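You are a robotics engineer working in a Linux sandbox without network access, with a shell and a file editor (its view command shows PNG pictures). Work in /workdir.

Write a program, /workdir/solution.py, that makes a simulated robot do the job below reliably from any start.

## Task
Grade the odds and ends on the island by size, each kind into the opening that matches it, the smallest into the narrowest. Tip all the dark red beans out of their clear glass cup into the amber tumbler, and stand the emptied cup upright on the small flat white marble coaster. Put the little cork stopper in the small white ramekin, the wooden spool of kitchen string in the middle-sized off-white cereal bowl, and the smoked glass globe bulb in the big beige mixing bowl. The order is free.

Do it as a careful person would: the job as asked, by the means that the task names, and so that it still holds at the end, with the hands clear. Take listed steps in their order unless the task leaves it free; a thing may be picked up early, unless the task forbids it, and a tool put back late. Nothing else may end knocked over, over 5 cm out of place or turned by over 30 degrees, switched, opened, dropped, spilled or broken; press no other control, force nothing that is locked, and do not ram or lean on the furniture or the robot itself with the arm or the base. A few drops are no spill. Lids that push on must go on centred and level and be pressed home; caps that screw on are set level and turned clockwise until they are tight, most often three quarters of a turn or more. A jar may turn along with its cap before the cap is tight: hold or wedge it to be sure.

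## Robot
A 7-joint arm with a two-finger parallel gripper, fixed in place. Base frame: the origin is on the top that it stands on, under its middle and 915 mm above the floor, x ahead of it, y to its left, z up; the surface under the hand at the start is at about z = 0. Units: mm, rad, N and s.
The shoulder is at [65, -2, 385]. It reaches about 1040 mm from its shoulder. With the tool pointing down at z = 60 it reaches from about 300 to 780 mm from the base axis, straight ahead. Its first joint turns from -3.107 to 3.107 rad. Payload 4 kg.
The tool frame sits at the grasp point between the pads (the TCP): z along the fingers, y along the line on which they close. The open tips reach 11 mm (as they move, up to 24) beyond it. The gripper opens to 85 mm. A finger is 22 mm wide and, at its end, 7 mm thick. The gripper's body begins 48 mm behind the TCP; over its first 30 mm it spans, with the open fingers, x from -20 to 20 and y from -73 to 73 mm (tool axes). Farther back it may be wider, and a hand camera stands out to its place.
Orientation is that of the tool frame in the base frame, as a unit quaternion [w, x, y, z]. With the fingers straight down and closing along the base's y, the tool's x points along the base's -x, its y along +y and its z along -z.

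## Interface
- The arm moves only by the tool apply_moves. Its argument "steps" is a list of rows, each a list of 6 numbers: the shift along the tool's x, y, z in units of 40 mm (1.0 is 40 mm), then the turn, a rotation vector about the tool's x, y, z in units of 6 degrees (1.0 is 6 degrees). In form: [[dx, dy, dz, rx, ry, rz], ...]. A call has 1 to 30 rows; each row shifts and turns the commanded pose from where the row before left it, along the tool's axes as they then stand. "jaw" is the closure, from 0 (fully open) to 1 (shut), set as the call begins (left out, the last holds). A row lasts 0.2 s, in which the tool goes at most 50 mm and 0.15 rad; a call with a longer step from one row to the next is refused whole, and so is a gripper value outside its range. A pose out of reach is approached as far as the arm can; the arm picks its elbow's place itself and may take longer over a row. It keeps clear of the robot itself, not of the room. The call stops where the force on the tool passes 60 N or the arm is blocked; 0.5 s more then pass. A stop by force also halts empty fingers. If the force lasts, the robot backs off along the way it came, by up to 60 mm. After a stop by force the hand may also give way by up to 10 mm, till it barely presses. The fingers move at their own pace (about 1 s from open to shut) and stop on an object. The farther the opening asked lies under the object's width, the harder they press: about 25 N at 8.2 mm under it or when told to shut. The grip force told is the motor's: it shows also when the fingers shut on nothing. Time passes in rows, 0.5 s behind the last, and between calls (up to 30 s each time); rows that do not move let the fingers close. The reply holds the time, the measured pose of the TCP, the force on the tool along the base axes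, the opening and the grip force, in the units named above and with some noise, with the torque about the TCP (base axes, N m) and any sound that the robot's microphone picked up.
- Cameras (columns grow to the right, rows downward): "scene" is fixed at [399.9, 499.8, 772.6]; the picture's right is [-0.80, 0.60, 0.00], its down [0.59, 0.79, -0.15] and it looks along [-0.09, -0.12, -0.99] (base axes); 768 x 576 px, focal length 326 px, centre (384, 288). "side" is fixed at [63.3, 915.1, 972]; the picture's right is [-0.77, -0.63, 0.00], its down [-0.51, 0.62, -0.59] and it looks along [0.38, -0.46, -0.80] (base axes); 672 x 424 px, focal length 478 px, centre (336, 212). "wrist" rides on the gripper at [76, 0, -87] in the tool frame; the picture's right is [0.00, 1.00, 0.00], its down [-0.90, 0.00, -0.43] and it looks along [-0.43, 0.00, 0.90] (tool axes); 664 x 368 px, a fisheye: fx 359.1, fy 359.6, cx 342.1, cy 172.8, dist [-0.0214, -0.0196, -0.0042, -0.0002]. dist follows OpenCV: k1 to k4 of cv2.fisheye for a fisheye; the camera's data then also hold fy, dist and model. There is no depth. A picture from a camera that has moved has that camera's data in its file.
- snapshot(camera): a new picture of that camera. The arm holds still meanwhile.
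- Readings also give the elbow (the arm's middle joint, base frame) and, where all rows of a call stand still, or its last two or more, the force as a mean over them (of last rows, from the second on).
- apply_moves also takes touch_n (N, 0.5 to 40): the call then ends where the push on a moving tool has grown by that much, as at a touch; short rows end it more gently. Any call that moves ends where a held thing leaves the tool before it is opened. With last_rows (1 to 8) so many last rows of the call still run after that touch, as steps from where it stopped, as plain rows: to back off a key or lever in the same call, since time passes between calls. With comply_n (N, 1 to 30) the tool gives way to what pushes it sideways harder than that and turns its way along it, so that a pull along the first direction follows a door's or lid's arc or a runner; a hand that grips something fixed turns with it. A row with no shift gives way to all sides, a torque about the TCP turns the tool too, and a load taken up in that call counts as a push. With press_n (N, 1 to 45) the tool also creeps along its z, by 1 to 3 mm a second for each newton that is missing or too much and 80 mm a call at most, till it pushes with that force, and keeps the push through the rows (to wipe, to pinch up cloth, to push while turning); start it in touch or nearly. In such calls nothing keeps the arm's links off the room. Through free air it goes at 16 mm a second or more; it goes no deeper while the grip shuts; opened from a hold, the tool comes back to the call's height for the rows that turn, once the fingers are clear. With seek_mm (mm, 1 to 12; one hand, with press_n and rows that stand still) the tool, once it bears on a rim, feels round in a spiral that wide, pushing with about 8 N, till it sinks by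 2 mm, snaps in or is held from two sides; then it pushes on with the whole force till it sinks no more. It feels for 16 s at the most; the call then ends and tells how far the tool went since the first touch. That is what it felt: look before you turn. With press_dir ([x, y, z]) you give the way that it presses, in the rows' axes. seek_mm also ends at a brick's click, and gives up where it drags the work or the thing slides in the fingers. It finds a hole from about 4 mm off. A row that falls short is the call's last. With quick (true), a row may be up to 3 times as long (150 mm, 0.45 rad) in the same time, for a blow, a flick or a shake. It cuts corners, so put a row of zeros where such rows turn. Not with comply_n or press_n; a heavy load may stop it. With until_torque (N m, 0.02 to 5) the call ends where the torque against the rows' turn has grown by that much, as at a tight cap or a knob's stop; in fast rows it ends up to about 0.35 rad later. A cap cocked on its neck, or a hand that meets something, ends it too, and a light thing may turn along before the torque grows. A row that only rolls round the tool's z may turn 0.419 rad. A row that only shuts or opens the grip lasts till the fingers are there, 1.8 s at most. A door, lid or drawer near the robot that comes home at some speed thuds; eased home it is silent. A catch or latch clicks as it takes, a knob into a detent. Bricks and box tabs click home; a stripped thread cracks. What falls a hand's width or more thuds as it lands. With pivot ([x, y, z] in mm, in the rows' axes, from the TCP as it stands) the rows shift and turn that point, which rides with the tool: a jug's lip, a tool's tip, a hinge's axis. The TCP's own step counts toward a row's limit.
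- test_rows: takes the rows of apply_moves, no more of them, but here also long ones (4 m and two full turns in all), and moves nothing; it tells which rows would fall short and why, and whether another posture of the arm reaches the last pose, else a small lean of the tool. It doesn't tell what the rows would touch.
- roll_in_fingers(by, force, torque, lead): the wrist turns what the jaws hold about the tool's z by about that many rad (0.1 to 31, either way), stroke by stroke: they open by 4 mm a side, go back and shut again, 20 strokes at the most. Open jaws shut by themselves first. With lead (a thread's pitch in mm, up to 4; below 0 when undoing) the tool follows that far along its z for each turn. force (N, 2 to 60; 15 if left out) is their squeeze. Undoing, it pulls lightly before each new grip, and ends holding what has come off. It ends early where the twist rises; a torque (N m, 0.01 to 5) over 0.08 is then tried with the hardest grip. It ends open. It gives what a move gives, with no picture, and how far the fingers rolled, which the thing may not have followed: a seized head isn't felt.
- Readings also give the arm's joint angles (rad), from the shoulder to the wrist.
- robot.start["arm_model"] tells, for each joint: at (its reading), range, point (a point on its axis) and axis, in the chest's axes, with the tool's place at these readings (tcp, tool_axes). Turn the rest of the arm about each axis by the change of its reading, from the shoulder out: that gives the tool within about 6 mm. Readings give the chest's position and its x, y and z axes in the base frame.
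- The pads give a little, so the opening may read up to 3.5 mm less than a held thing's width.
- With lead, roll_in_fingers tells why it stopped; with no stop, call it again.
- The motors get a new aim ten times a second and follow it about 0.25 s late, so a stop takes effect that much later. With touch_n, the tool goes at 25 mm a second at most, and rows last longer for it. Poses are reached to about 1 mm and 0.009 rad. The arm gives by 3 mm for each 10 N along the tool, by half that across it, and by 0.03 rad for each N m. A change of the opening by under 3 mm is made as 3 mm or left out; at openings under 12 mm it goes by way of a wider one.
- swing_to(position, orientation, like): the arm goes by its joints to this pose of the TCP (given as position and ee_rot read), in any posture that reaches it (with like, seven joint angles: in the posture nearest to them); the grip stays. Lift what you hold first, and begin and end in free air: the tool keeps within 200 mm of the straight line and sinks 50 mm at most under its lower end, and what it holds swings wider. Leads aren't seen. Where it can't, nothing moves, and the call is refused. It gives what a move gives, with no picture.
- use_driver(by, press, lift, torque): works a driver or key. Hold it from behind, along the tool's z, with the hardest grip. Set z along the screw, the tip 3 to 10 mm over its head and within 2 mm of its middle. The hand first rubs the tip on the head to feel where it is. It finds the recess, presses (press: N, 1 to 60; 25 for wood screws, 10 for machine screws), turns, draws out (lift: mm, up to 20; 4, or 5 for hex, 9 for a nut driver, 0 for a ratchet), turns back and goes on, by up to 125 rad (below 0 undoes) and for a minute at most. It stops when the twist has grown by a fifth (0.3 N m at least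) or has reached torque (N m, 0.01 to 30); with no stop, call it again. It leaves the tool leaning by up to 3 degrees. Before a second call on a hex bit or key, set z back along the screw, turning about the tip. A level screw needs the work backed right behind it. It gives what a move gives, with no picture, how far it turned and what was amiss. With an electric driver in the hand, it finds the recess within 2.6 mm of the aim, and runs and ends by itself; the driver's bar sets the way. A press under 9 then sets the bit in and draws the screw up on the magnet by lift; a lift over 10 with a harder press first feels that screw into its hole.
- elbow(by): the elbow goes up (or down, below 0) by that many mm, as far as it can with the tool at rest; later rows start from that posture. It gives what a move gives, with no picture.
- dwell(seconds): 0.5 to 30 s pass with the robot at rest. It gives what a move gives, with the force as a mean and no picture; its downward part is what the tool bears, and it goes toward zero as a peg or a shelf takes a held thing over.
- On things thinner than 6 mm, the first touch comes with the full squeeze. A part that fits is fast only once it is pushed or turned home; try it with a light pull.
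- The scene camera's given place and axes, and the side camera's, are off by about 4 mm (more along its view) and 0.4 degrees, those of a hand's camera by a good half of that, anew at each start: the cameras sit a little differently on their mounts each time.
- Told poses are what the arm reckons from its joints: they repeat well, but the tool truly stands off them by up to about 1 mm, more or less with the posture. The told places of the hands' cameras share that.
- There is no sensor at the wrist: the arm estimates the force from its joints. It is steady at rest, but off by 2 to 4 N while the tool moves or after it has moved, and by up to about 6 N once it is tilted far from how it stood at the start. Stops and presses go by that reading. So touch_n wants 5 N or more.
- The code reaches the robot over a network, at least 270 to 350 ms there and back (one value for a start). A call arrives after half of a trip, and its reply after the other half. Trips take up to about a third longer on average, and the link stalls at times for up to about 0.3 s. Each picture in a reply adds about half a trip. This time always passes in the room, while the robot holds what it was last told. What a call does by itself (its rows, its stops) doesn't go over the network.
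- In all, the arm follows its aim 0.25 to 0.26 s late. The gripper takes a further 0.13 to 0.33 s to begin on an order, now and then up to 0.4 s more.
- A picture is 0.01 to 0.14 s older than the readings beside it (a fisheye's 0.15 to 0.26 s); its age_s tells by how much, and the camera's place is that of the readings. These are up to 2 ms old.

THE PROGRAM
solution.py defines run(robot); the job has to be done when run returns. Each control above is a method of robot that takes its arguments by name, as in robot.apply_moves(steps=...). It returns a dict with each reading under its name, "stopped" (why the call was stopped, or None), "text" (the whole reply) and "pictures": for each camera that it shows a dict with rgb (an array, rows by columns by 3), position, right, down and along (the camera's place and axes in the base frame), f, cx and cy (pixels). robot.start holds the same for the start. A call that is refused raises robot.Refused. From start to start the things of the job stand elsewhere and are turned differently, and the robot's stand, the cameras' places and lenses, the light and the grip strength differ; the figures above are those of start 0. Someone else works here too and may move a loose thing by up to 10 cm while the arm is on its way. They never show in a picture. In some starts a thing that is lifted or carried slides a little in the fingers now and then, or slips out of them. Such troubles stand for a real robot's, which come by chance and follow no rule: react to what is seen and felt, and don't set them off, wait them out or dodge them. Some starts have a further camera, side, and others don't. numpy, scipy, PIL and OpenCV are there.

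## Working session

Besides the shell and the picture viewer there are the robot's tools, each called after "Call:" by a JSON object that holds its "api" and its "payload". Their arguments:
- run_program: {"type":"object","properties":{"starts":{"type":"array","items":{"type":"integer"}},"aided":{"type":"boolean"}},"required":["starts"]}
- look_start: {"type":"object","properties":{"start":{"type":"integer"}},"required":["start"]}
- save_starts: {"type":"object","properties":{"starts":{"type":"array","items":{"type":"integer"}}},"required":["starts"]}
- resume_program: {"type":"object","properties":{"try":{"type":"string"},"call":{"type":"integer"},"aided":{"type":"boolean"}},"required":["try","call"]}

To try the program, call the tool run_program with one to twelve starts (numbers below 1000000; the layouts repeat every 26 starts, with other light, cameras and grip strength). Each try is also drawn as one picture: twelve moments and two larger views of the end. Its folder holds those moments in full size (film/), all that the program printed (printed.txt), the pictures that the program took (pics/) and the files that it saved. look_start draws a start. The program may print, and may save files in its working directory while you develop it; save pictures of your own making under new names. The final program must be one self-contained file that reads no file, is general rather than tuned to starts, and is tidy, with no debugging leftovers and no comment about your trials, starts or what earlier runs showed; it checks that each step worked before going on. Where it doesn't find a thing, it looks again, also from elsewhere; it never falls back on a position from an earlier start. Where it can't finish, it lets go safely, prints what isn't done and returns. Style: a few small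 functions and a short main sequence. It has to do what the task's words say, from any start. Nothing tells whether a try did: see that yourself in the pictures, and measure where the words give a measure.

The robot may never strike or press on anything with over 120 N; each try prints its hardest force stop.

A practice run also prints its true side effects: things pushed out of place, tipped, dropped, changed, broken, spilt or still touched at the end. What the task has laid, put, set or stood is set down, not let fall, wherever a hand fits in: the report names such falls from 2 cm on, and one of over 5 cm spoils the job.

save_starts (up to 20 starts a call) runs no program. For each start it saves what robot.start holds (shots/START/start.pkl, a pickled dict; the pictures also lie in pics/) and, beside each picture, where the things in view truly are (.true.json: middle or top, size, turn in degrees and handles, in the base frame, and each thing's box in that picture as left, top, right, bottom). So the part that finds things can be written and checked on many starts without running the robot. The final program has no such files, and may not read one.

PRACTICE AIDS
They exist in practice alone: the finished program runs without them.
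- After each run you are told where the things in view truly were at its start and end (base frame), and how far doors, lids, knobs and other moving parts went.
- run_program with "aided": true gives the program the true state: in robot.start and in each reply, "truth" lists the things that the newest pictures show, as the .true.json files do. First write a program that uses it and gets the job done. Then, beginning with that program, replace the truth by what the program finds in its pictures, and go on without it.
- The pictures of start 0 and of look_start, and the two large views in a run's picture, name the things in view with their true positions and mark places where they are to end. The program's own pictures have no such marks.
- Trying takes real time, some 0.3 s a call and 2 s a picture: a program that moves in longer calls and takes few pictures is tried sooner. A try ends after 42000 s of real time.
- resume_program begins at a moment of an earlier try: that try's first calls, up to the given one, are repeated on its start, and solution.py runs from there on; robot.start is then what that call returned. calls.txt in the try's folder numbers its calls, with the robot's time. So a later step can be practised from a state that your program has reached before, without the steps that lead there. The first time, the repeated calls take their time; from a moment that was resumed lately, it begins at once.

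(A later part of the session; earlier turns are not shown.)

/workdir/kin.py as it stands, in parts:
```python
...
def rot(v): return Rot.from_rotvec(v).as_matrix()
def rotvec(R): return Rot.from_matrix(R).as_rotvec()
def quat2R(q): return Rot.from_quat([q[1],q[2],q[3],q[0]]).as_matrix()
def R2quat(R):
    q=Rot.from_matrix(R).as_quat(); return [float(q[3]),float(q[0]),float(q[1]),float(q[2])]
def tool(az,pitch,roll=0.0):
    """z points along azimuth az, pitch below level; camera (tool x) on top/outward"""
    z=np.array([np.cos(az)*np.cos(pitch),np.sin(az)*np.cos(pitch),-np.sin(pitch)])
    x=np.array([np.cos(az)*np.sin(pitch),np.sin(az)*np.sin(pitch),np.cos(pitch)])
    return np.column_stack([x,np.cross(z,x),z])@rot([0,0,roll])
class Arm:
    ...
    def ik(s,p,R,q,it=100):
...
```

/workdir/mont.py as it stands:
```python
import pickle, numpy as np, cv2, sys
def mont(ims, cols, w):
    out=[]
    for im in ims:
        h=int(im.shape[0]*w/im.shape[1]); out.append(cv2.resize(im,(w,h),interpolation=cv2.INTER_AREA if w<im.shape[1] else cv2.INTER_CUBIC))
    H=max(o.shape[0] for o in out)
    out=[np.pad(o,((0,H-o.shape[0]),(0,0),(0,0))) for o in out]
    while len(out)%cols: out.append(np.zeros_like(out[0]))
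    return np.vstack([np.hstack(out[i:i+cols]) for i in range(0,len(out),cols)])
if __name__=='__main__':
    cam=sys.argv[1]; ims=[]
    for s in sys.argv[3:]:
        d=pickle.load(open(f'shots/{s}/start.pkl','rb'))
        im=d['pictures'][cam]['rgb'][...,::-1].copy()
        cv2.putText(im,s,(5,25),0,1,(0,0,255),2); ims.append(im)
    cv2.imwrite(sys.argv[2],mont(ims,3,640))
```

View /workdir/v/a.png

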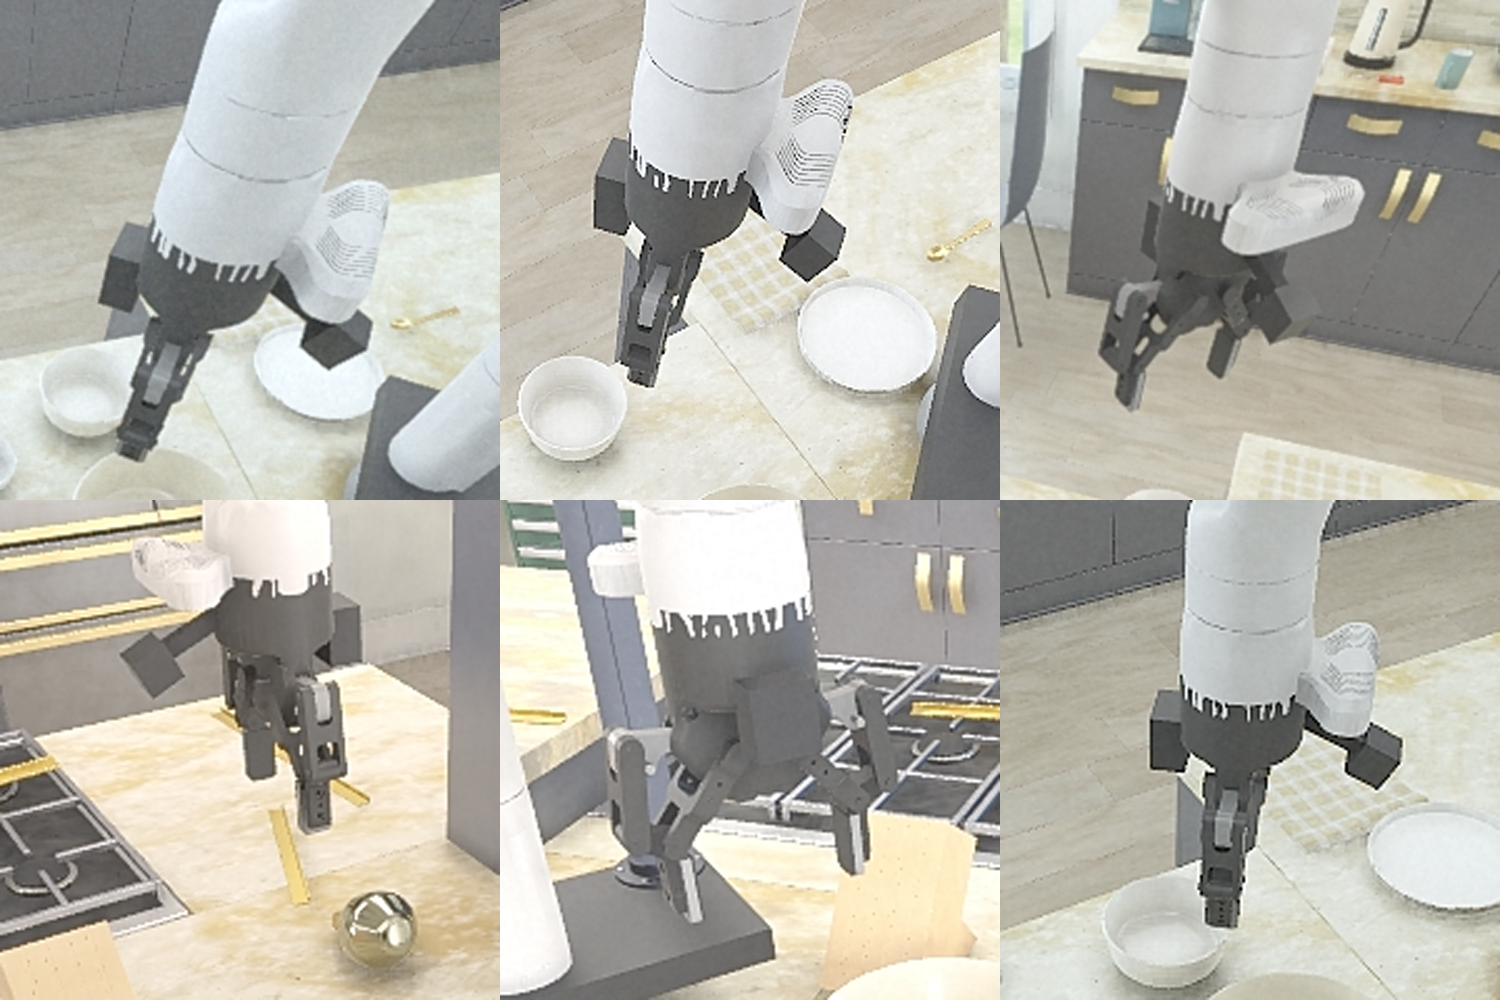

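```bash
cd /workdir; cat > solution.py <<'E'
import sys,os,pickle,time
sys.path.insert(0,'/workdir')
import numpy as np
from kin import *
def run(robot):
    print(os.getcwd(), [m for m in dir(robot) if not m.startswith('_')])
    T={t['name']:t for t in robot.start['truth']} if isinstance(robot.start['truth'],list) else robot.start['truth']
    print(T)
    arm=Arm(robot.start); q=robot.start['joint angles']
    shots=[]
    def go(p,R,like):
        t=time.time()
        r=robot.swing_to(position=list(map(float,p)),orientation=R2quat(R),like=list(map(float,like)))
        print(r['text'], time.time()-t); return r
    for name in ['mixing bowl','cereal bowl','ramekin','kitchen string spool','cork stopper','bean cup','amber tumbler','marble coaster','smoked globe bulb']:
        c=np.array(T[name]['centre']); az=np.arctan2(c[1],c[0]-60)
        for pitch,dist in ((60,260),(20,330)):
            R=tool(az,np.radians(pitch))
            along=R@np.array([-.43,0,.9]); cam=c-along*dist
            p=cam-R@np.array([76,0,-87.])
            if p[2]<170: p[2]=170
            qq,e=arm.ik(p,R,[az,.6,0,1.6,0,0,0])
            print(name,p,qq,e)
            if e>1e-3: continue
            try:
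                go(p,R,qq)
            except robot.Refused as ex:
                print('refused',ex); continue
            r=robot.snapshot(camera='wrist'); shots.append((name,r))
    r=robot.apply_moves(steps=[[0]*6]*2); print(r['text'], r.keys(), r['pictures'].keys())
    pickle.dump(shots,open('shots.pkl','wb'))
E
```

```text
(no output)
```

Call:
{"api": "run_program", "payload": {"starts": [0], "aided": true}}

```text
start 0: the program ran to its end; ended at 45 s after 19 calls; force stops 0; side effects: none; picture: runs/003_start0/film.png
truly, at the start (base frame, mm): bean cup middle [564.0, 460.0, 50.0], turned 105.0 degrees; amber tumbler middle [653.0, 524.0, 50.0], turned 32.0 degrees; marble coaster middle [736.0, 665.0, 4.0], turned 172.0 degrees; cork stopper middle [692.0, 386.0, 17.0], turned 163.0 degrees; ramekin middle [642.0, 239.0, 20.0], turned -39.0 degrees; kitchen string spool middle [521.0, 313.0, 30.0], turned 18.0 degrees; cereal bowl middle [483.0, 61.0, 30.0], turned 140.0 degrees; smoked globe bulb middle [262.0, 648.0, 44.0], turned -32.0 degrees; mixing bowl middle [326.0, 229.0, 45.0], turned -117.0 degrees; slotted wooden block middle [70.0, 352.0, 85.0], turned -42.0 degrees
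truly, at the end (base frame, mm): bean cup middle [564.0, 460.0, 50.0], turned 105.0 degrees; amber tumbler middle [653.0, 524.0, 50.0], turned 32.0 degrees; marble coaster middle [736.0, 665.0, 4.0], turned 172.0 degrees; cork stopper middle [692.0, 386.0, 17.0], turned 163.0 degrees; ramekin middle [642.0, 239.0, 20.0], turned -39.0 degrees; kitchen string spool middle [521.0, 313.0, 30.0], turned 18.0 degrees; cereal bowl middle [483.0, 61.0, 30.0], turned 140.0 degrees; smoked globe bulb middle [262.0, 648.0, 44.0], turned -32.0 degrees; mixing bowl middle [326.0, 229.0, 45.0], turned -117.0 degrees; slotted wooden block middle [70.0, 352.0, 85.0], turned -42.0 degrees; gold trim strip middle [93.0, 845.0, 6.0], turned -62.0 degrees
position: [522.2, 407.5, 184.0]
ee_rot: [-0.203, 0.767, 0.29, 0.535]
force: [-2.1, -0.7, -1.9]
torque: [-0.02, 0.04, 0.05]
opening: 85.2
grip_force: 0.1
joint angles: [0.716, 1.025, -0.002, 2.225, 0.005, -1.325, 0.002]
elbow: [334.7, 232.0, 604.1]
chest position: [0.0, -0.0, 385.0]
chest axes: [[1.0, 0.0, 0.0], [0.0, 1.0, 0.0], [0.0, 0.0, 1.0]] 19.074758052825928
marble coaster [705.70511363 635.19807775 170.        ] [ 0.73867671  1.55172478  0.60754518  0.03491    -0.58111928  1.20122771
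 -0.07003766] 0.265274035660572
marble coaster [611.39065943 542.41832621 170.        ] [ 0.77625533  1.11012156  0.00310493  1.68852177  0.00398849 -0.87881967
 -0.0042309 ] 1.1038257249159262e-06
t: 38.4
position: [611.5, 542.2, 170.1]
ee_rot: [-0.216, 0.759, 0.311, 0.53]
force: [-0.7, -1.3, 0.1]
torque: [-0.11, 0.14, 0.31]
opening: 85.2
grip_force: 0.0
joint angles: [0.761, 1.108, -0.019, 1.688, 0.003, -0.873, 0.019]
elbow: [336.9, 256.2, 572.0]
chest position: [0.0, -0.0, 385.0]
chest axes: [[1.0, 0.0, 0.0], [0.0, 1.0, 0.0], [0.0, 0.0, 1.0]] 6.706380367279053
smoked globe bulb [249.35294186 607.42923922 189.20573436] [ 1.26403716e+00  7.29124538e-01 -2.51275772e-03  1.71781710e+00
  1.27617685e-03  1.71011568e-01  1.96812073e-03] 1.620407843764345e-05
t: 43.1
position: [249.4, 607.6, 189.6]
ee_rot: [-0.154, 0.777, 0.574, 0.209]
force: [-0.2, -1.9, -1.4]
torque: [0.11, 0.13, 0.18]
opening: 85.2
grip_force: 0.1
joint angles: [1.267, 0.728, 0.005, 1.717, -0.042, 0.171, 0.047]
elbow: [148.9, 265.8, 698.9]
chest position: [0.0, -0.0, 385.0]
chest axes: [[1.0, 0.0, 0.0], [0.0, 1.0, 0.0], [0.0, 0.0, 1.0]] 10.269423007965088
smoked globe bulb [209.97994764 481.12379241 177.74997381] [ 1.2472869   1.18410578 -0.017899    2.53073     0.00827579 -1.81780172
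  0.0227343 ] 0.02652846057509521
t: 45.0
position: [249.3, 607.5, 189.5]
ee_rot: [-0.154, 0.777, 0.574, 0.209]
force: [-0.2, -2.0, -1.5]
mean force: [-0.21, -1.96, -1.42]
torque: [0.12, 0.14, 0.19]
opening: 85.2
grip_force: 0.2
joint angles: [1.267, 0.728, 0.003, 1.719, -0.042, 0.171, 0.047]
elbow: [148.9, 265.8, 698.9]
joints allow a turn about the tool's z of: [4.189, -4.189]
chest position: [0.0, -0.0, 385.0]
chest axes: [[1.0, 0.0, 0.0], [0.0, 1.0, 0.0], [0.0, 0.0, 1.0]] dict_keys(['stopped', 'text', 't', 'position', 'ee_rot', 'force', 'mean force', 'torque', 'opening', 'grip_force', 'joint angles', 'elbow', "joints allow a turn about the tool's z of", 'chest position', 'chest axes', 'truth', 'pictures']) dict_keys([])
```

```bash
cd /workdir; ls runs/003_start0 runs/003_start0/pics; head -c 1500 runs/003_start0/printed.txt; grep -E "^chest axes.* [0-9]" runs/003_start0/printed.txt | awk '{print $NF}' | tr '\n' ' '; cat runs/003_start0/calls.txt | cut -c1-100; python3 -c "
import pickle,cv2
from mont import mont
S=pickle.load(open('runs/003_start0/shots.pkl','rb'))
cv2.imwrite('v/a.png',mont([r['pictures']['wrist']['rgb'][...,::-1] for n,r in S],3,664))"
```

```text
runs/003_start0:
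calls.txt
film
film.png
pics
printed.txt
shots.pkl
solution.py

runs/003_start0/pics:
000_scene.json
000_scene.png
000_side.json
000_side.png
000_wrist.json
000_wrist.png
003_wrist.json
003_wrist.png
005_wrist.json
005_wrist.png
008_wrist.json
008_wrist.png
011_wrist.json
011_wrist.png
014_wrist.json
014_wrist.png
016_wrist.json
016_wrist.png
019_wrist.json
019_wrist.png
021_wrist.json
021_wrist.png
024_wrist.json
024_wrist.png
/workdir/runs/003_start0 ['Refused', 'start']
{'bean cup': {'name': 'bean cup', 'centre': [564.0, 460.0, 50.0], 'size': [78.0, 79.0, 100.0], 'yaw': 105.0, 'tilt': 0, 'foot_top_z': [0.0, 100.0]}, 'amber tumbler': {'name': 'amber tumbler', 'centre': [653.0, 524.0, 50.0], 'size': [62.0, 63.0, 100.0], 'yaw': 32.0, 'tilt': 0, 'foot_top_z': [0.0, 100.0]}, 'marble coaster': {'name': 'marble coaster', 'centre': [736.0, 665.0, 4.0], 'size': [96.0, 96.0, 8.0], 'yaw': 172.0, 'tilt': 0, 'foot_top_z': [0.0, 8.0]}, 'cork stopper': {'name': 'cork stopper', 'centre': [692.0, 386.0, 17.0], 'size': [25.0, 25.0, 34.0], 'yaw': 163.0, 'tilt': 0, 'foot_top_z': [0.0, 34.0]}, 'ramekin': {'name': 'ramekin', 'centre': [642.0, 239.0, 20.0], 'size': [90.0, 86.0, 41.0], 'yaw': -39.0, 'tilt': 0, 'foot_top_z': [0.0, 41.0]}, 'kitchen string spool': {'name': 'kitchen string spool', 'centre': [521.0, 313.0, 30.0], 'size': [60.0, 60.0, 60.0], 'yaw': 18.0, 'tilt': 0, 'foot_top_z': [0.0, 60.0]}, 'cereal bowl': {'name': 'cereal bowl', 'centre': [483.0, 61.0, 30.0], 'size': [144.0, 137.0, 61.0], 'yaw': 140.0, 'tilt': 0, 'foot_top_z': [0.0, 61.0]}, 'smoked globe bulb': {'name': 'smoked globe bulb', 'centre': [262.0, 648.0, 44.0], 'size': [141.0, 88.0, 93.0], 'yaw': -32.0, 'tilt': 21, 'foot_top_z': [-16.0, 103.0]}, 'mixing bowl': {'name': 'mixing bowl', 'centre': [326.0, 229.0, 45.0], 'size':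 [220.0, 209.0, 91.0], 'yaw': -117.0, 'tilt': 0, 'foot_top_z': [0.0, 91.0]}, 'slotted wooden block': {'name': 'slotted wooden 16.623706817626953 5.560243368148804 6.596973180770874 20.389991283416748 16.50957679748535 6.139163970947266 19.074758052825928 6.706380367279053 10.269423007965088 dict_keys([]) 1 6.2 s swing_to
2 6.7 s snapshot
3 8.8 s swing_to
4 9.2 s snapshot
5 12.2 s swing_to
6 12.6 s snapshot
7 19.1 s swing_to
8 19.5 s snapshot
9 25.9 s swing_to
10 26.2 s snapshot
11 28.6 s swing_to
12 29.0 s snapshot
13 35.4 s swing_to
14 35.8 s snapshot
15 38.4 s swing_to
16 38.9 s snapshot
17 43.1 s swing_to
18 43.5 s snapshot
19 45.0 s apply_moves
```

View /workdir/v/a.png

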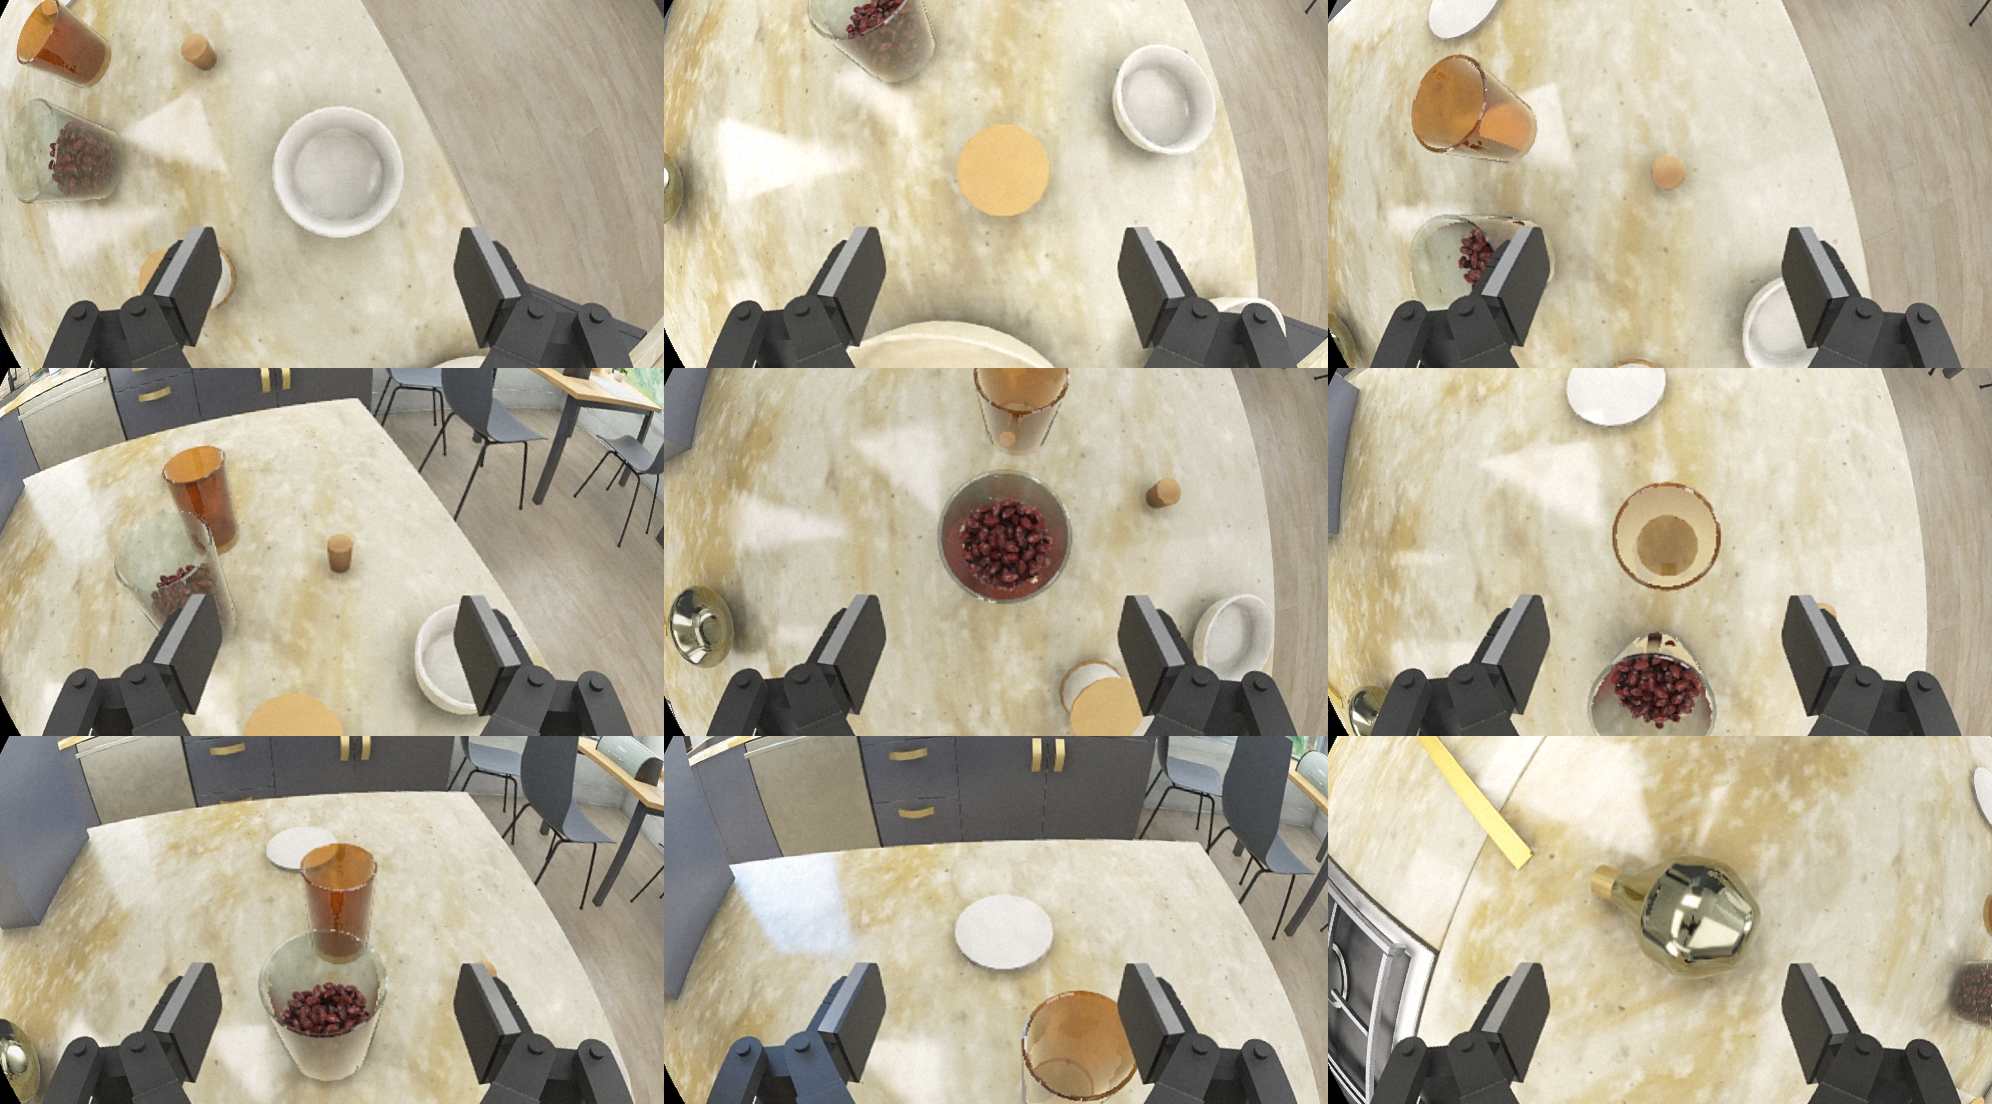

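```bash
cd /workdir; cat >> kin.py <<'E'
import cv2
def project(cam,P):
    P=np.asarray(P,float); d=P-cam['position']
    x,y,z=d@cam['right'],d@cam['down'],d@cam['along']
    if 'dist' in cam:
        r=np.hypot(x,y)+1e-9; th=np.arctan2(r,z); k=cam['dist']; t2=th*th
        s=th*(1+t2*(k[0]+t2*(k[1]+t2*(k[2]+t2*k[3]))))/r
        return np.stack([cam['cx']+cam['f']*x*s,cam['cy']+cam['fy']*y*s],-1)
    return np.stack([cam['cx']+cam['f']*x/z,cam['cy']+cam['f']*y/z],-1)
def plane(cam,o,ex,ey,nx,ny,step):
    u=(np.arange(nx)-(nx-1)/2)*step; v=-(np.arange(ny)-(ny-1)/2)*step
    P=np.asarray(o)+u[None,:,None]*np.asarray(ex)+v[:,None,None]*np.asarray(ey)
    uv=project(cam,P).astype(np.float32)
    return cv2.remap(cam['rgb'],uv[...,0],uv[...,1],cv2.INTER_CUBIC)
E
cat > solution.py <<'E'
import sys,os,pickle,time
sys.path.insert(0,'/workdir')
import numpy as np
from kin import *
def run(robot):
    T={t['name']:t for t in robot.start['truth']}
    arm=Arm(robot.start)
    shots=[]; S={'r':robot.start}
    def move(p,R):
        t=time.time()
        p0=np.array(S['r']['position']); R0=quat2R(S['r']['ee_rot'])
        w=rotvec(R0.T@R); n=int(np.ceil(max(np.linalg.norm(p-p0)/45,np.linalg.norm(w)/.14,1)))
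        rows=[]
        for i in range(n):
            Ri=R0@rot(w*i/n); rows.append([*(Ri.T@(p-p0)/n/40),*(np.degrees(w/n)/6)])
        S['r']=r=robot.apply_moves(steps=[list(map(float,x)) for x in rows])
        print(n,r['stopped'],r['t'],np.round(r['position']-p,1),np.round(rotvec(quat2R(r['ee_rot'])@R.T),3),r['joint angles'],round(time.time()-t,1))
    def shot(n):
        r=robot.snapshot(camera='wrist'); shots.append((n,r))
    c=np.array(T['smoked globe bulb']['centre']); az=np.arctan2(c[1],c[0]-60)
    R=tool(az,np.radians(64.5)); p=c+[0,0,260]-R@np.array([76,0,-87.])
    qq,e=arm.ik(p,R,[az,.6,0,1.6,0,0,0])
    S['r']=robot.swing_to(position=list(map(float,p)),orientation=R2quat(R),like=list(map(float,qq)))
    def look(name,pitch,dist,daz=0,off=(0,0,0)):
        c=np.array(T[name]['centre'])+off; az=np.arctan2(c[1],c[0]-60)+np.radians(daz)
        R=tool(az,np.radians(pitch)); cam=c-R@np.array([-.43,0,.9])*dist; p=cam-R@np.array([76,0,-87.])
        print(name,p); move(p,R); shot(name)
    b='smoked globe bulb'
    look(b,64.5,300); look(b,64.5,200,0,(-15,10,0)); look(b,30,230,-10); look(b,30,230,20)
    move(np.array([330,520,250.]),tool(1.1,.8))
    look('bean cup',64.5,260); look('bean cup',25,240,0,(0,0,20))
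    look('amber tumbler',45,280)
    look('amber tumbler',30,260,-25)
    look('marble coaster',30,260,10)
    move(np.array([600,400,250.]),tool(.6,.8))
    look('cork stopper',30,190,-10)
    look('ramekin',35,230)
    look('kitchen string spool',40,240)
    look('cereal bowl',64.5,330)
    look('mixing bowl',75,400)
    pickle.dump(shots,open('shots.pkl','wb'))
E
```

```text
(no output)
```

Call:
{"api": "run_program", "payload": {"starts": [0,26], "aided": true}}

```text
start 0: the program ran to its end; ended at 55 s after 31 calls; force stops 0; side effects: none; picture: runs/004_start0/film.png
truly, at the start (base frame, mm): bean cup middle [564.0, 460.0, 50.0], turned 105.0 degrees; amber tumbler middle [653.0, 524.0, 50.0], turned 32.0 degrees; marble coaster middle [736.0, 665.0, 4.0], turned 172.0 degrees; cork stopper middle [692.0, 386.0, 17.0], turned 163.0 degrees; ramekin middle [642.0, 239.0, 20.0], turned -39.0 degrees; kitchen string spool middle [521.0, 313.0, 30.0], turned 18.0 degrees; cereal bowl middle [483.0, 61.0, 30.0], turned 140.0 degrees; smoked globe bulb middle [262.0, 648.0, 44.0], turned -32.0 degrees; mixing bowl middle [326.0, 229.0, 45.0], turned -117.0 degrees; slotted wooden block middle [70.0, 352.0, 85.0], turned -42.0 degrees
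truly, at the end (base frame, mm): bean cup middle [564.0, 460.0, 50.0], turned 105.0 degrees; amber tumbler middle [653.0, 524.0, 50.0], turned 32.0 degrees; marble coaster middle [736.0, 665.0, 4.0], turned 172.0 degrees; cork stopper middle [692.0, 386.0, 17.0], turned 163.0 degrees; ramekin middle [642.0, 239.0, 20.0], turned -39.0 degrees; kitchen string spool middle [521.0, 313.0, 30.0], turned 18.0 degrees; cereal bowl middle [483.0, 61.0, 30.0], turned 140.0 degrees; smoked globe bulb middle [262.0, 648.0, 44.0], turned -32.0 degrees; mixing bowl middle [326.0, 229.0, 45.0], turned -117.0 degrees; slotted wooden block middle [70.0, 352.0, 85.0], turned -42.0 degrees
smoked globe bulb [252.7902004  618.45569238 231.99019517]
1 None 7.2 [-0.2 -0.3  0.9] [-0.002 -0.001 -0.005] [1.279, 0.693, 0.017, 1.552, -0.014, 0.454, 0.009] 3.6
smoked globe bulb [238.52235841 628.16958201 132.24554241]
3 None 9.4 [-0.5  0.6  0.1] [0.004 0.    0.002] [1.288, 0.871, -0.005, 1.59, -0.009, 0.232, 0.014] 4.7
smoked globe bulb [219.5675739  565.83702838 123.83198175]
5 None 12.6 [ 0.3 -0.   0.4] [ 0.002  0.005 -0.001] [1.686, 1.08, 0.305, 2.211, -0.258, -1.077, -0.346] 7.1
smoked globe bulb [266.33392687 555.62856628 123.83198175]
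4 None 15.1 [-1.1 -0.  -0.5] [ 0.    -0.004  0.003] [1.068, 1.061, 0.199, 2.108, 0.71, -1.171, -0.133] 5.7
5 None 18.5 [ 0.9  0.5 -0.1] [-0.    -0.     0.004] [1.328, 0.553, 0.34, 2.096, 0.586, -0.314, -0.639] 5.4
bean cup [541.1232701  439.12044493 198.09233407]
6 None 21.6 [-0.9 -1.1  0.2] [-0.003  0.001 -0.004] [0.496, 0.799, -0.41, 1.557, 0.688, 0.459, -0.555] 8.5
bean cup [486.13659875 388.93419727 149.16932757]
5 None 25.8 [ 0.4 -0.2 -0.5] [-0.003 -0.    -0.004] [1.108, 1.136, 0.475, 2.316, 0.047, -1.372, -0.459] 9.8
amber tumbler [589.09691826 467.53252136 198.06815998]
4 None 28.5 [ 0.  -0.4  0.5] [-0.002  0.001  0.002] [0.979, 0.84, 0.408, 1.723, 0.895, -0.297, -1.068] 6.6
amber tumbler [548.0807595  492.99084518 154.50370946]
4 None 31.0 [0.7 0.7 0.6] [ 0.005  0.003 -0.004] [1.66, 1.314, 1.019, 1.756, 0.019, -0.223, -1.276] 5.0
marble coaster [672.5144472  575.89781542 108.50370946]
5 None 34.2 [-1.8  0.8  0.5] [ 0.    -0.006  0.005] [1.089, 1.414, 0.885, 1.307, 0.585, -0.836, -1.199] 4.6
6 None 37.8 [ 0.8 -0.4 -0.8] [-0.001  0.002  0.   ] [1.23, 0.841, 0.937, 1.819, 1.264, -0.543, -1.639] 7.6
cork stopper [626.9294303  360.47960628  63.9363448 ]
5 None 39.9 [0.2 0.1 0.4] [0.004 0.006 0.001] [1.372, 1.573, 1.031, 1.897, 0.082, -0.822, -1.351] 5.8
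ramekin [563.22051933 206.64897615 107.58775418]
4 None 42.2 [-0.6  0.7 -0.4] [-0.001 -0.     0.   ] [1.183, 1.518, 1.112, 2.353, 0.29, -1.391, -1.255] 4.5
kitchen string spool [453.70861801 267.31192503 133.7560105 ]
3 None 46.6 [ 0.4  0.3 -0.7] [-0.002 -0.005 -0.003] [0.688, 0.956, 0.117, 2.529, 0.04, -1.218, -0.099] 9.1
cereal bowl [452.38968752  56.5857469  247.91359099]
6 None 51.2 [ 0.1  0.3 -0.2] [0.006 0.003 0.002] [-0.778, 1.143, -1.792, 2.327, -1.585, -1.374, 1.648] 10.8
mixing bowl [342.72665468 243.40001474 333.54437891]
6 None 53.9 [-1.1  0.8 -0.3] [-0.01  -0.005  0.003] [-0.265, 0.951, -1.923, 2.056, -2.026, -1.461, 1.943] 6.1

start 26: the program ran to its end; ended at 55 s after 31 calls; force stops 0; side effects: none; picture: runs/004_start26/film.png
truly, at the start (base frame, mm): bean cup middle [564.0, 460.0, 50.0], turned 105.0 degrees; amber tumbler middle [653.0, 524.0, 50.0], turned 32.0 degrees; marble coaster middle [736.0, 665.0, 4.0], turned 172.0 degrees; cork stopper middle [692.0, 386.0, 17.0], turned 163.0 degrees; ramekin middle [642.0, 240.0, 20.0], turned -39.0 degrees; kitchen string spool middle [521.0, 313.0, 30.0], turned 18.0 degrees; cereal bowl middle [483.0, 61.0, 30.0], turned 140.0 degrees; smoked globe bulb middle [261.0, 648.0, 44.0], turned -32.0 degrees; mixing bowl middle [326.0, 230.0, 45.0], turned -117.0 degrees
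truly, at the end (base frame, mm): bean cup middle [564.0, 460.0, 50.0], turned 105.0 degrees; amber tumbler middle [653.0, 524.0, 50.0], turned 32.0 degrees; marble coaster middle [736.0, 665.0, 4.0], turned 172.0 degrees; cork stopper middle [692.0, 386.0, 17.0], turned 163.0 degrees; ramekin middle [642.0, 240.0, 20.0], turned -39.0 degrees; kitchen string spool middle [521.0, 313.0, 30.0], turned 18.0 degrees; cereal bowl middle [483.0, 61.0, 30.0], turned 140.0 degrees; smoked globe bulb middle [261.0, 648.0, 44.0], turned -32.0 degrees; mixing bowl middle [326.0, 230.0, 45.0], turned -117.0 degrees; slotted wooden block middle [70.0, 352.0, 85.0], turned -42.0 degrees
smoked globe bulb [251.83178269 618.4427621  231.99019517]
1 None 11.8 [-0.2  0.3  0.3] [-0.    -0.006 -0.002] [1.272, 0.693, 0.0, 1.553, 0.017, 0.449, -0.017] 2.5
smoked globe bulb [237.56433059 628.15768565 132.24554241]
3 None 13.7 [-0.7  0.5  0.5] [-0.003 -0.005  0.002] [1.293, 0.871, -0.003, 1.588, 0.026, 0.239, -0.021] 4.4
smoked globe bulb [218.68323124 565.77740109 123.83198175]
5 None 16.5 [ 0.3 -0.8  0.5] [-0.     0.008 -0.   ] [1.681, 1.077, 0.3, 2.215, -0.253, -1.077, -0.342] 7.3
smoked globe bulb [265.4639027  555.6347562  123.83198175]
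4 None 19.0 [-0.4 -0.1 -0.8] [ 0.006 -0.003  0.002] [1.066, 1.066, 0.199, 2.107, 0.71, -1.178, -0.131] 6.0
5 None 21.6 [0.4 0.4 0.8] [-0.008  0.003 -0.002] [1.354, 0.552, 0.368, 2.089, 0.641, -0.302, -0.705] 4.9
bean cup [541.1232701  439.12044493 198.09233407]
6 None 23.6 [-0.6  1.1 -0.4] [0.006 0.006 0.003] [0.468, 0.813, -0.456, 1.553, 0.728, 0.469, -0.576] 4.7
bean cup [486.13659875 388.93419727 149.16932757]
5 None 27.2 [ 0.9 -0.7  0.7] [-0.003 -0.013 -0.005] [1.136, 1.155, 0.513, 2.318, 0.04, -1.388, -0.492] 9.2
amber tumbler [589.09691826 467.53252136 198.06815998]
4 None 29.7 [ 1.1  0.4 -0.8] [0.001 0.004 0.003] [0.988, 0.848, 0.431, 1.717, 0.941, -0.312, -1.126] 4.4
amber tumbler [548.0807595  492.99084518 154.50370946]
4 None 32.8 [-0.7 -0.6 -1.2] [ 0.001 -0.001  0.005] [1.669, 1.326, 1.031, 1.763, 0.056, -0.232, -1.318] 4.8
marble coaster [672.5144472  575.89781542 108.50370946]
5 None 35.2 [ 0.7 -0.4  0.1] [-0.003 -0.001 -0.004] [1.1, 1.428, 0.916, 1.302, 0.585, -0.84, -1.241] 3.5
6 None 38.7 [-1.3  1.2  0.2] [-0.     0.005 -0.004] [1.255, 0.855, 0.974, 1.819, 1.278, -0.564, -1.677] 6.9
cork stopper [626.9294303  360.47960628  63.9363448 ]
5 None 40.9 [0.8 0.2 0.9] [0.002 0.003 0.009] [1.379, 1.588, 1.051, 1.897, 0.091, -0.831, -1.374] 6.2
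ramekin [563.26814044 207.53325379 107.58775418]
4 None 43.1 [-1.3  0.4 -1.4] [-0.001 -0.007 -0.004] [1.194, 1.539, 1.121, 2.354, 0.276, -1.398, -1.278] 5.9
kitchen string spool [453.70861801 267.31192503 133.7560105 ]
3 None 47.2 [ 0.5 -0.   1. ] [-0.002  0.001 -0.008] [0.749, 0.949, 0.201, 2.531, 0.077, -1.201, -0.178] 7.5
cereal bowl [452.38968752  56.5857469  247.91359099]
6 None 51.8 [ 1.5  0.  -0.6] [0.007 0.003 0.006] [-0.782, 1.141, -1.787, 2.323, -1.581, -1.365, 1.655] 8.5
mixing bowl [342.69558189 244.43602946 333.54437891]
6 None 54.3 [-0.2  1.  -1.2] [-0.009 -0.007 -0.001] [-0.264, 0.948, -1.915, 2.054, -2.026, -1.456, 1.946] 4.3
```

```bash
cd /workdir; python3 -c "
import pickle,cv2
from mont import mont
S=pickle.load(open('runs/004_start0/shots.pkl','rb'))
S2=pickle.load(open('runs/004_start26/shots.pkl','rb'))
cv2.imwrite('v/a.png',mont([r['pictures']['wrist']['rgb'][20:320,170:510,::-1] for n,r in S[:4]+S2[1:2]+S[5:6]+S2[5:6]+S[7:8]+S2[7:8]+S[9:12]],4,480))"
```

```text
(no output)
```

View /workdir/v/a.png

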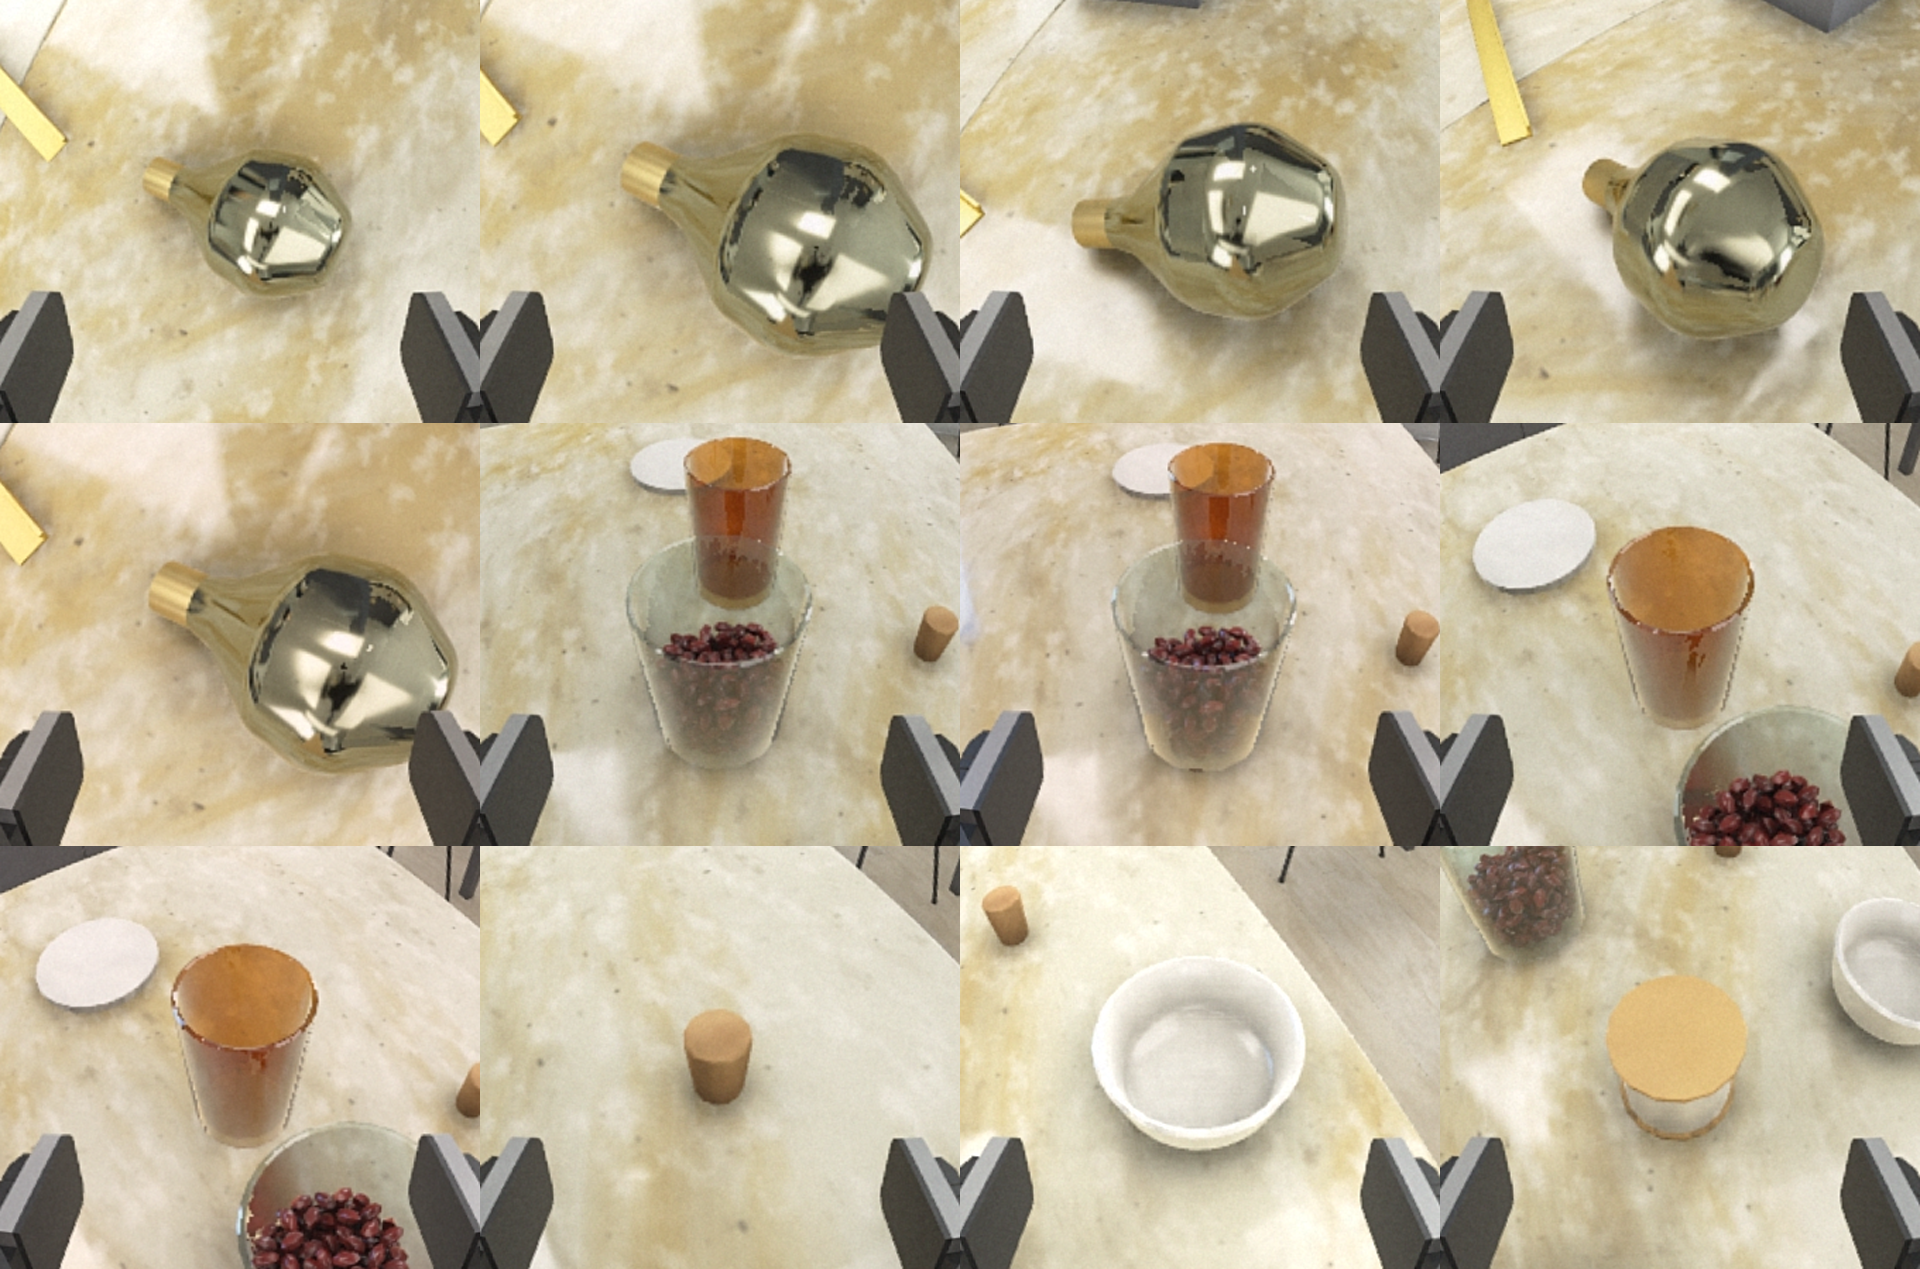

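```bash
cd /workdir; cat >> kin.py <<'E'
def ray(cam,uv):
    x=(uv[0]-cam['cx'])/cam['f']; y=(uv[1]-cam['cy'])/cam.get('fy',cam['f'])
    if 'dist' in cam:
        rd=np.hypot(x,y)+1e-12; th=rd; k=cam['dist']
        for _ in range(10):
            t2=th*th; th=rd/(1+t2*(k[0]+t2*(k[1]+t2*(k[2]+t2*k[3]))))
        x,y=x*np.tan(th)/rd,y*np.tan(th)/rd
    d=cam['right']*x+cam['down']*y+cam['along']; return d/np.linalg.norm(d)
def tri(cams,uvs):
    A=np.zeros((3,3));b=np.zeros(3)
    for c,uv in zip(cams,uvs):
        d=ray(c,uv);M=np.eye(3)-np.outer(d,d);A+=M;b+=M@c['position']
    return np.linalg.solve(A,b)
E
python3 -c "
import pickle,cv2,numpy as np
from mont import mont
from kin import *
S=pickle.load(open('runs/004_start0/shots.pkl','rb'))
C=[r['pictures']['wrist'] for n,r in S]
def px(i,x,y): return ((x-480*i)/1.4118+170,y/1.4118+20)
cap=tri(C[:3],[px(0,160,177),px(1,647,173),px(2,1091,223)]); print(cap)
g=tri(C[:4],[px(0,282,223),px(1,820,245),px(2,1245,222),px(3,1720,240)]); print(g)
a=(g-cap)/np.linalg.norm(g-cap); print(a,np.linalg.norm(g-cap),np.degrees(np.arctan2(a[1],a[0])),np.degrees(np.arcsin(a[2])))
ims=[]
for c in C[:3]:
    n=np.cross(a,c['position']-g); n/=np.linalg.norm(n)
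    im=plane(c,g-20*a,a,n,640,480,.25)[...,::-1].copy()
    for k in range(-100,61,10):
        x=int(320+(k+20)*4); cv2.line(im,(x,0),(x,480),(255,0,0) if k else (0,0,255),1); cv2.putText(im,str(k),(x,12),0,.4,(0,0,0))
    for k in range(-50,51,10):
        y=int(240-k*4); cv2.line(im,(0,y),(640,y),(255,0,0) if k else (0,0,255),1)
    ims.append(im)
for i,c0 in ((5,(564,460,50)),(7,(653,524,50)),(9,(692,386,17))):
    c=C[i]; d=np.array(c0)-c['position']; n=np.cross([0,0,1],d); n/=np.linalg.norm(n)
    im=cv2.resize(c['rgb'][...,::-1],None,fx=3,fy=3,interpolation=cv2.INTER_CUBIC)
    for r,z in {5:[(39,100),(33,0)],7:[(31,100),(25,0)],9:[(12.5,34),(10,0)]}[i]:
        t=np.linspace(0,6.283,40); uv=project(c,np.c_[c0[0]+r*np.cos(t),c0[1]+r*np.sin(t),t*0+z])*3+1
        for u in uv: cv2.circle(im,tuple(np.int32(u)),1,(255,0,0),-1)
    u=np.int32(project(c,c0)*3); ims.append(im[u[1]-300:u[1]+240,u[0]-320:u[0]+320])
cv2.imwrite('v/a.png',mont(ims,3,640))"
```

```text
[216.6296678  686.46718888  15.8200009 ]
[279.35535199 635.92932124  40.7908056 ]
[ 0.7437819  -0.59926252  0.29609613] 84.3334370872406 -38.858273362002855 17.223278010141517
```

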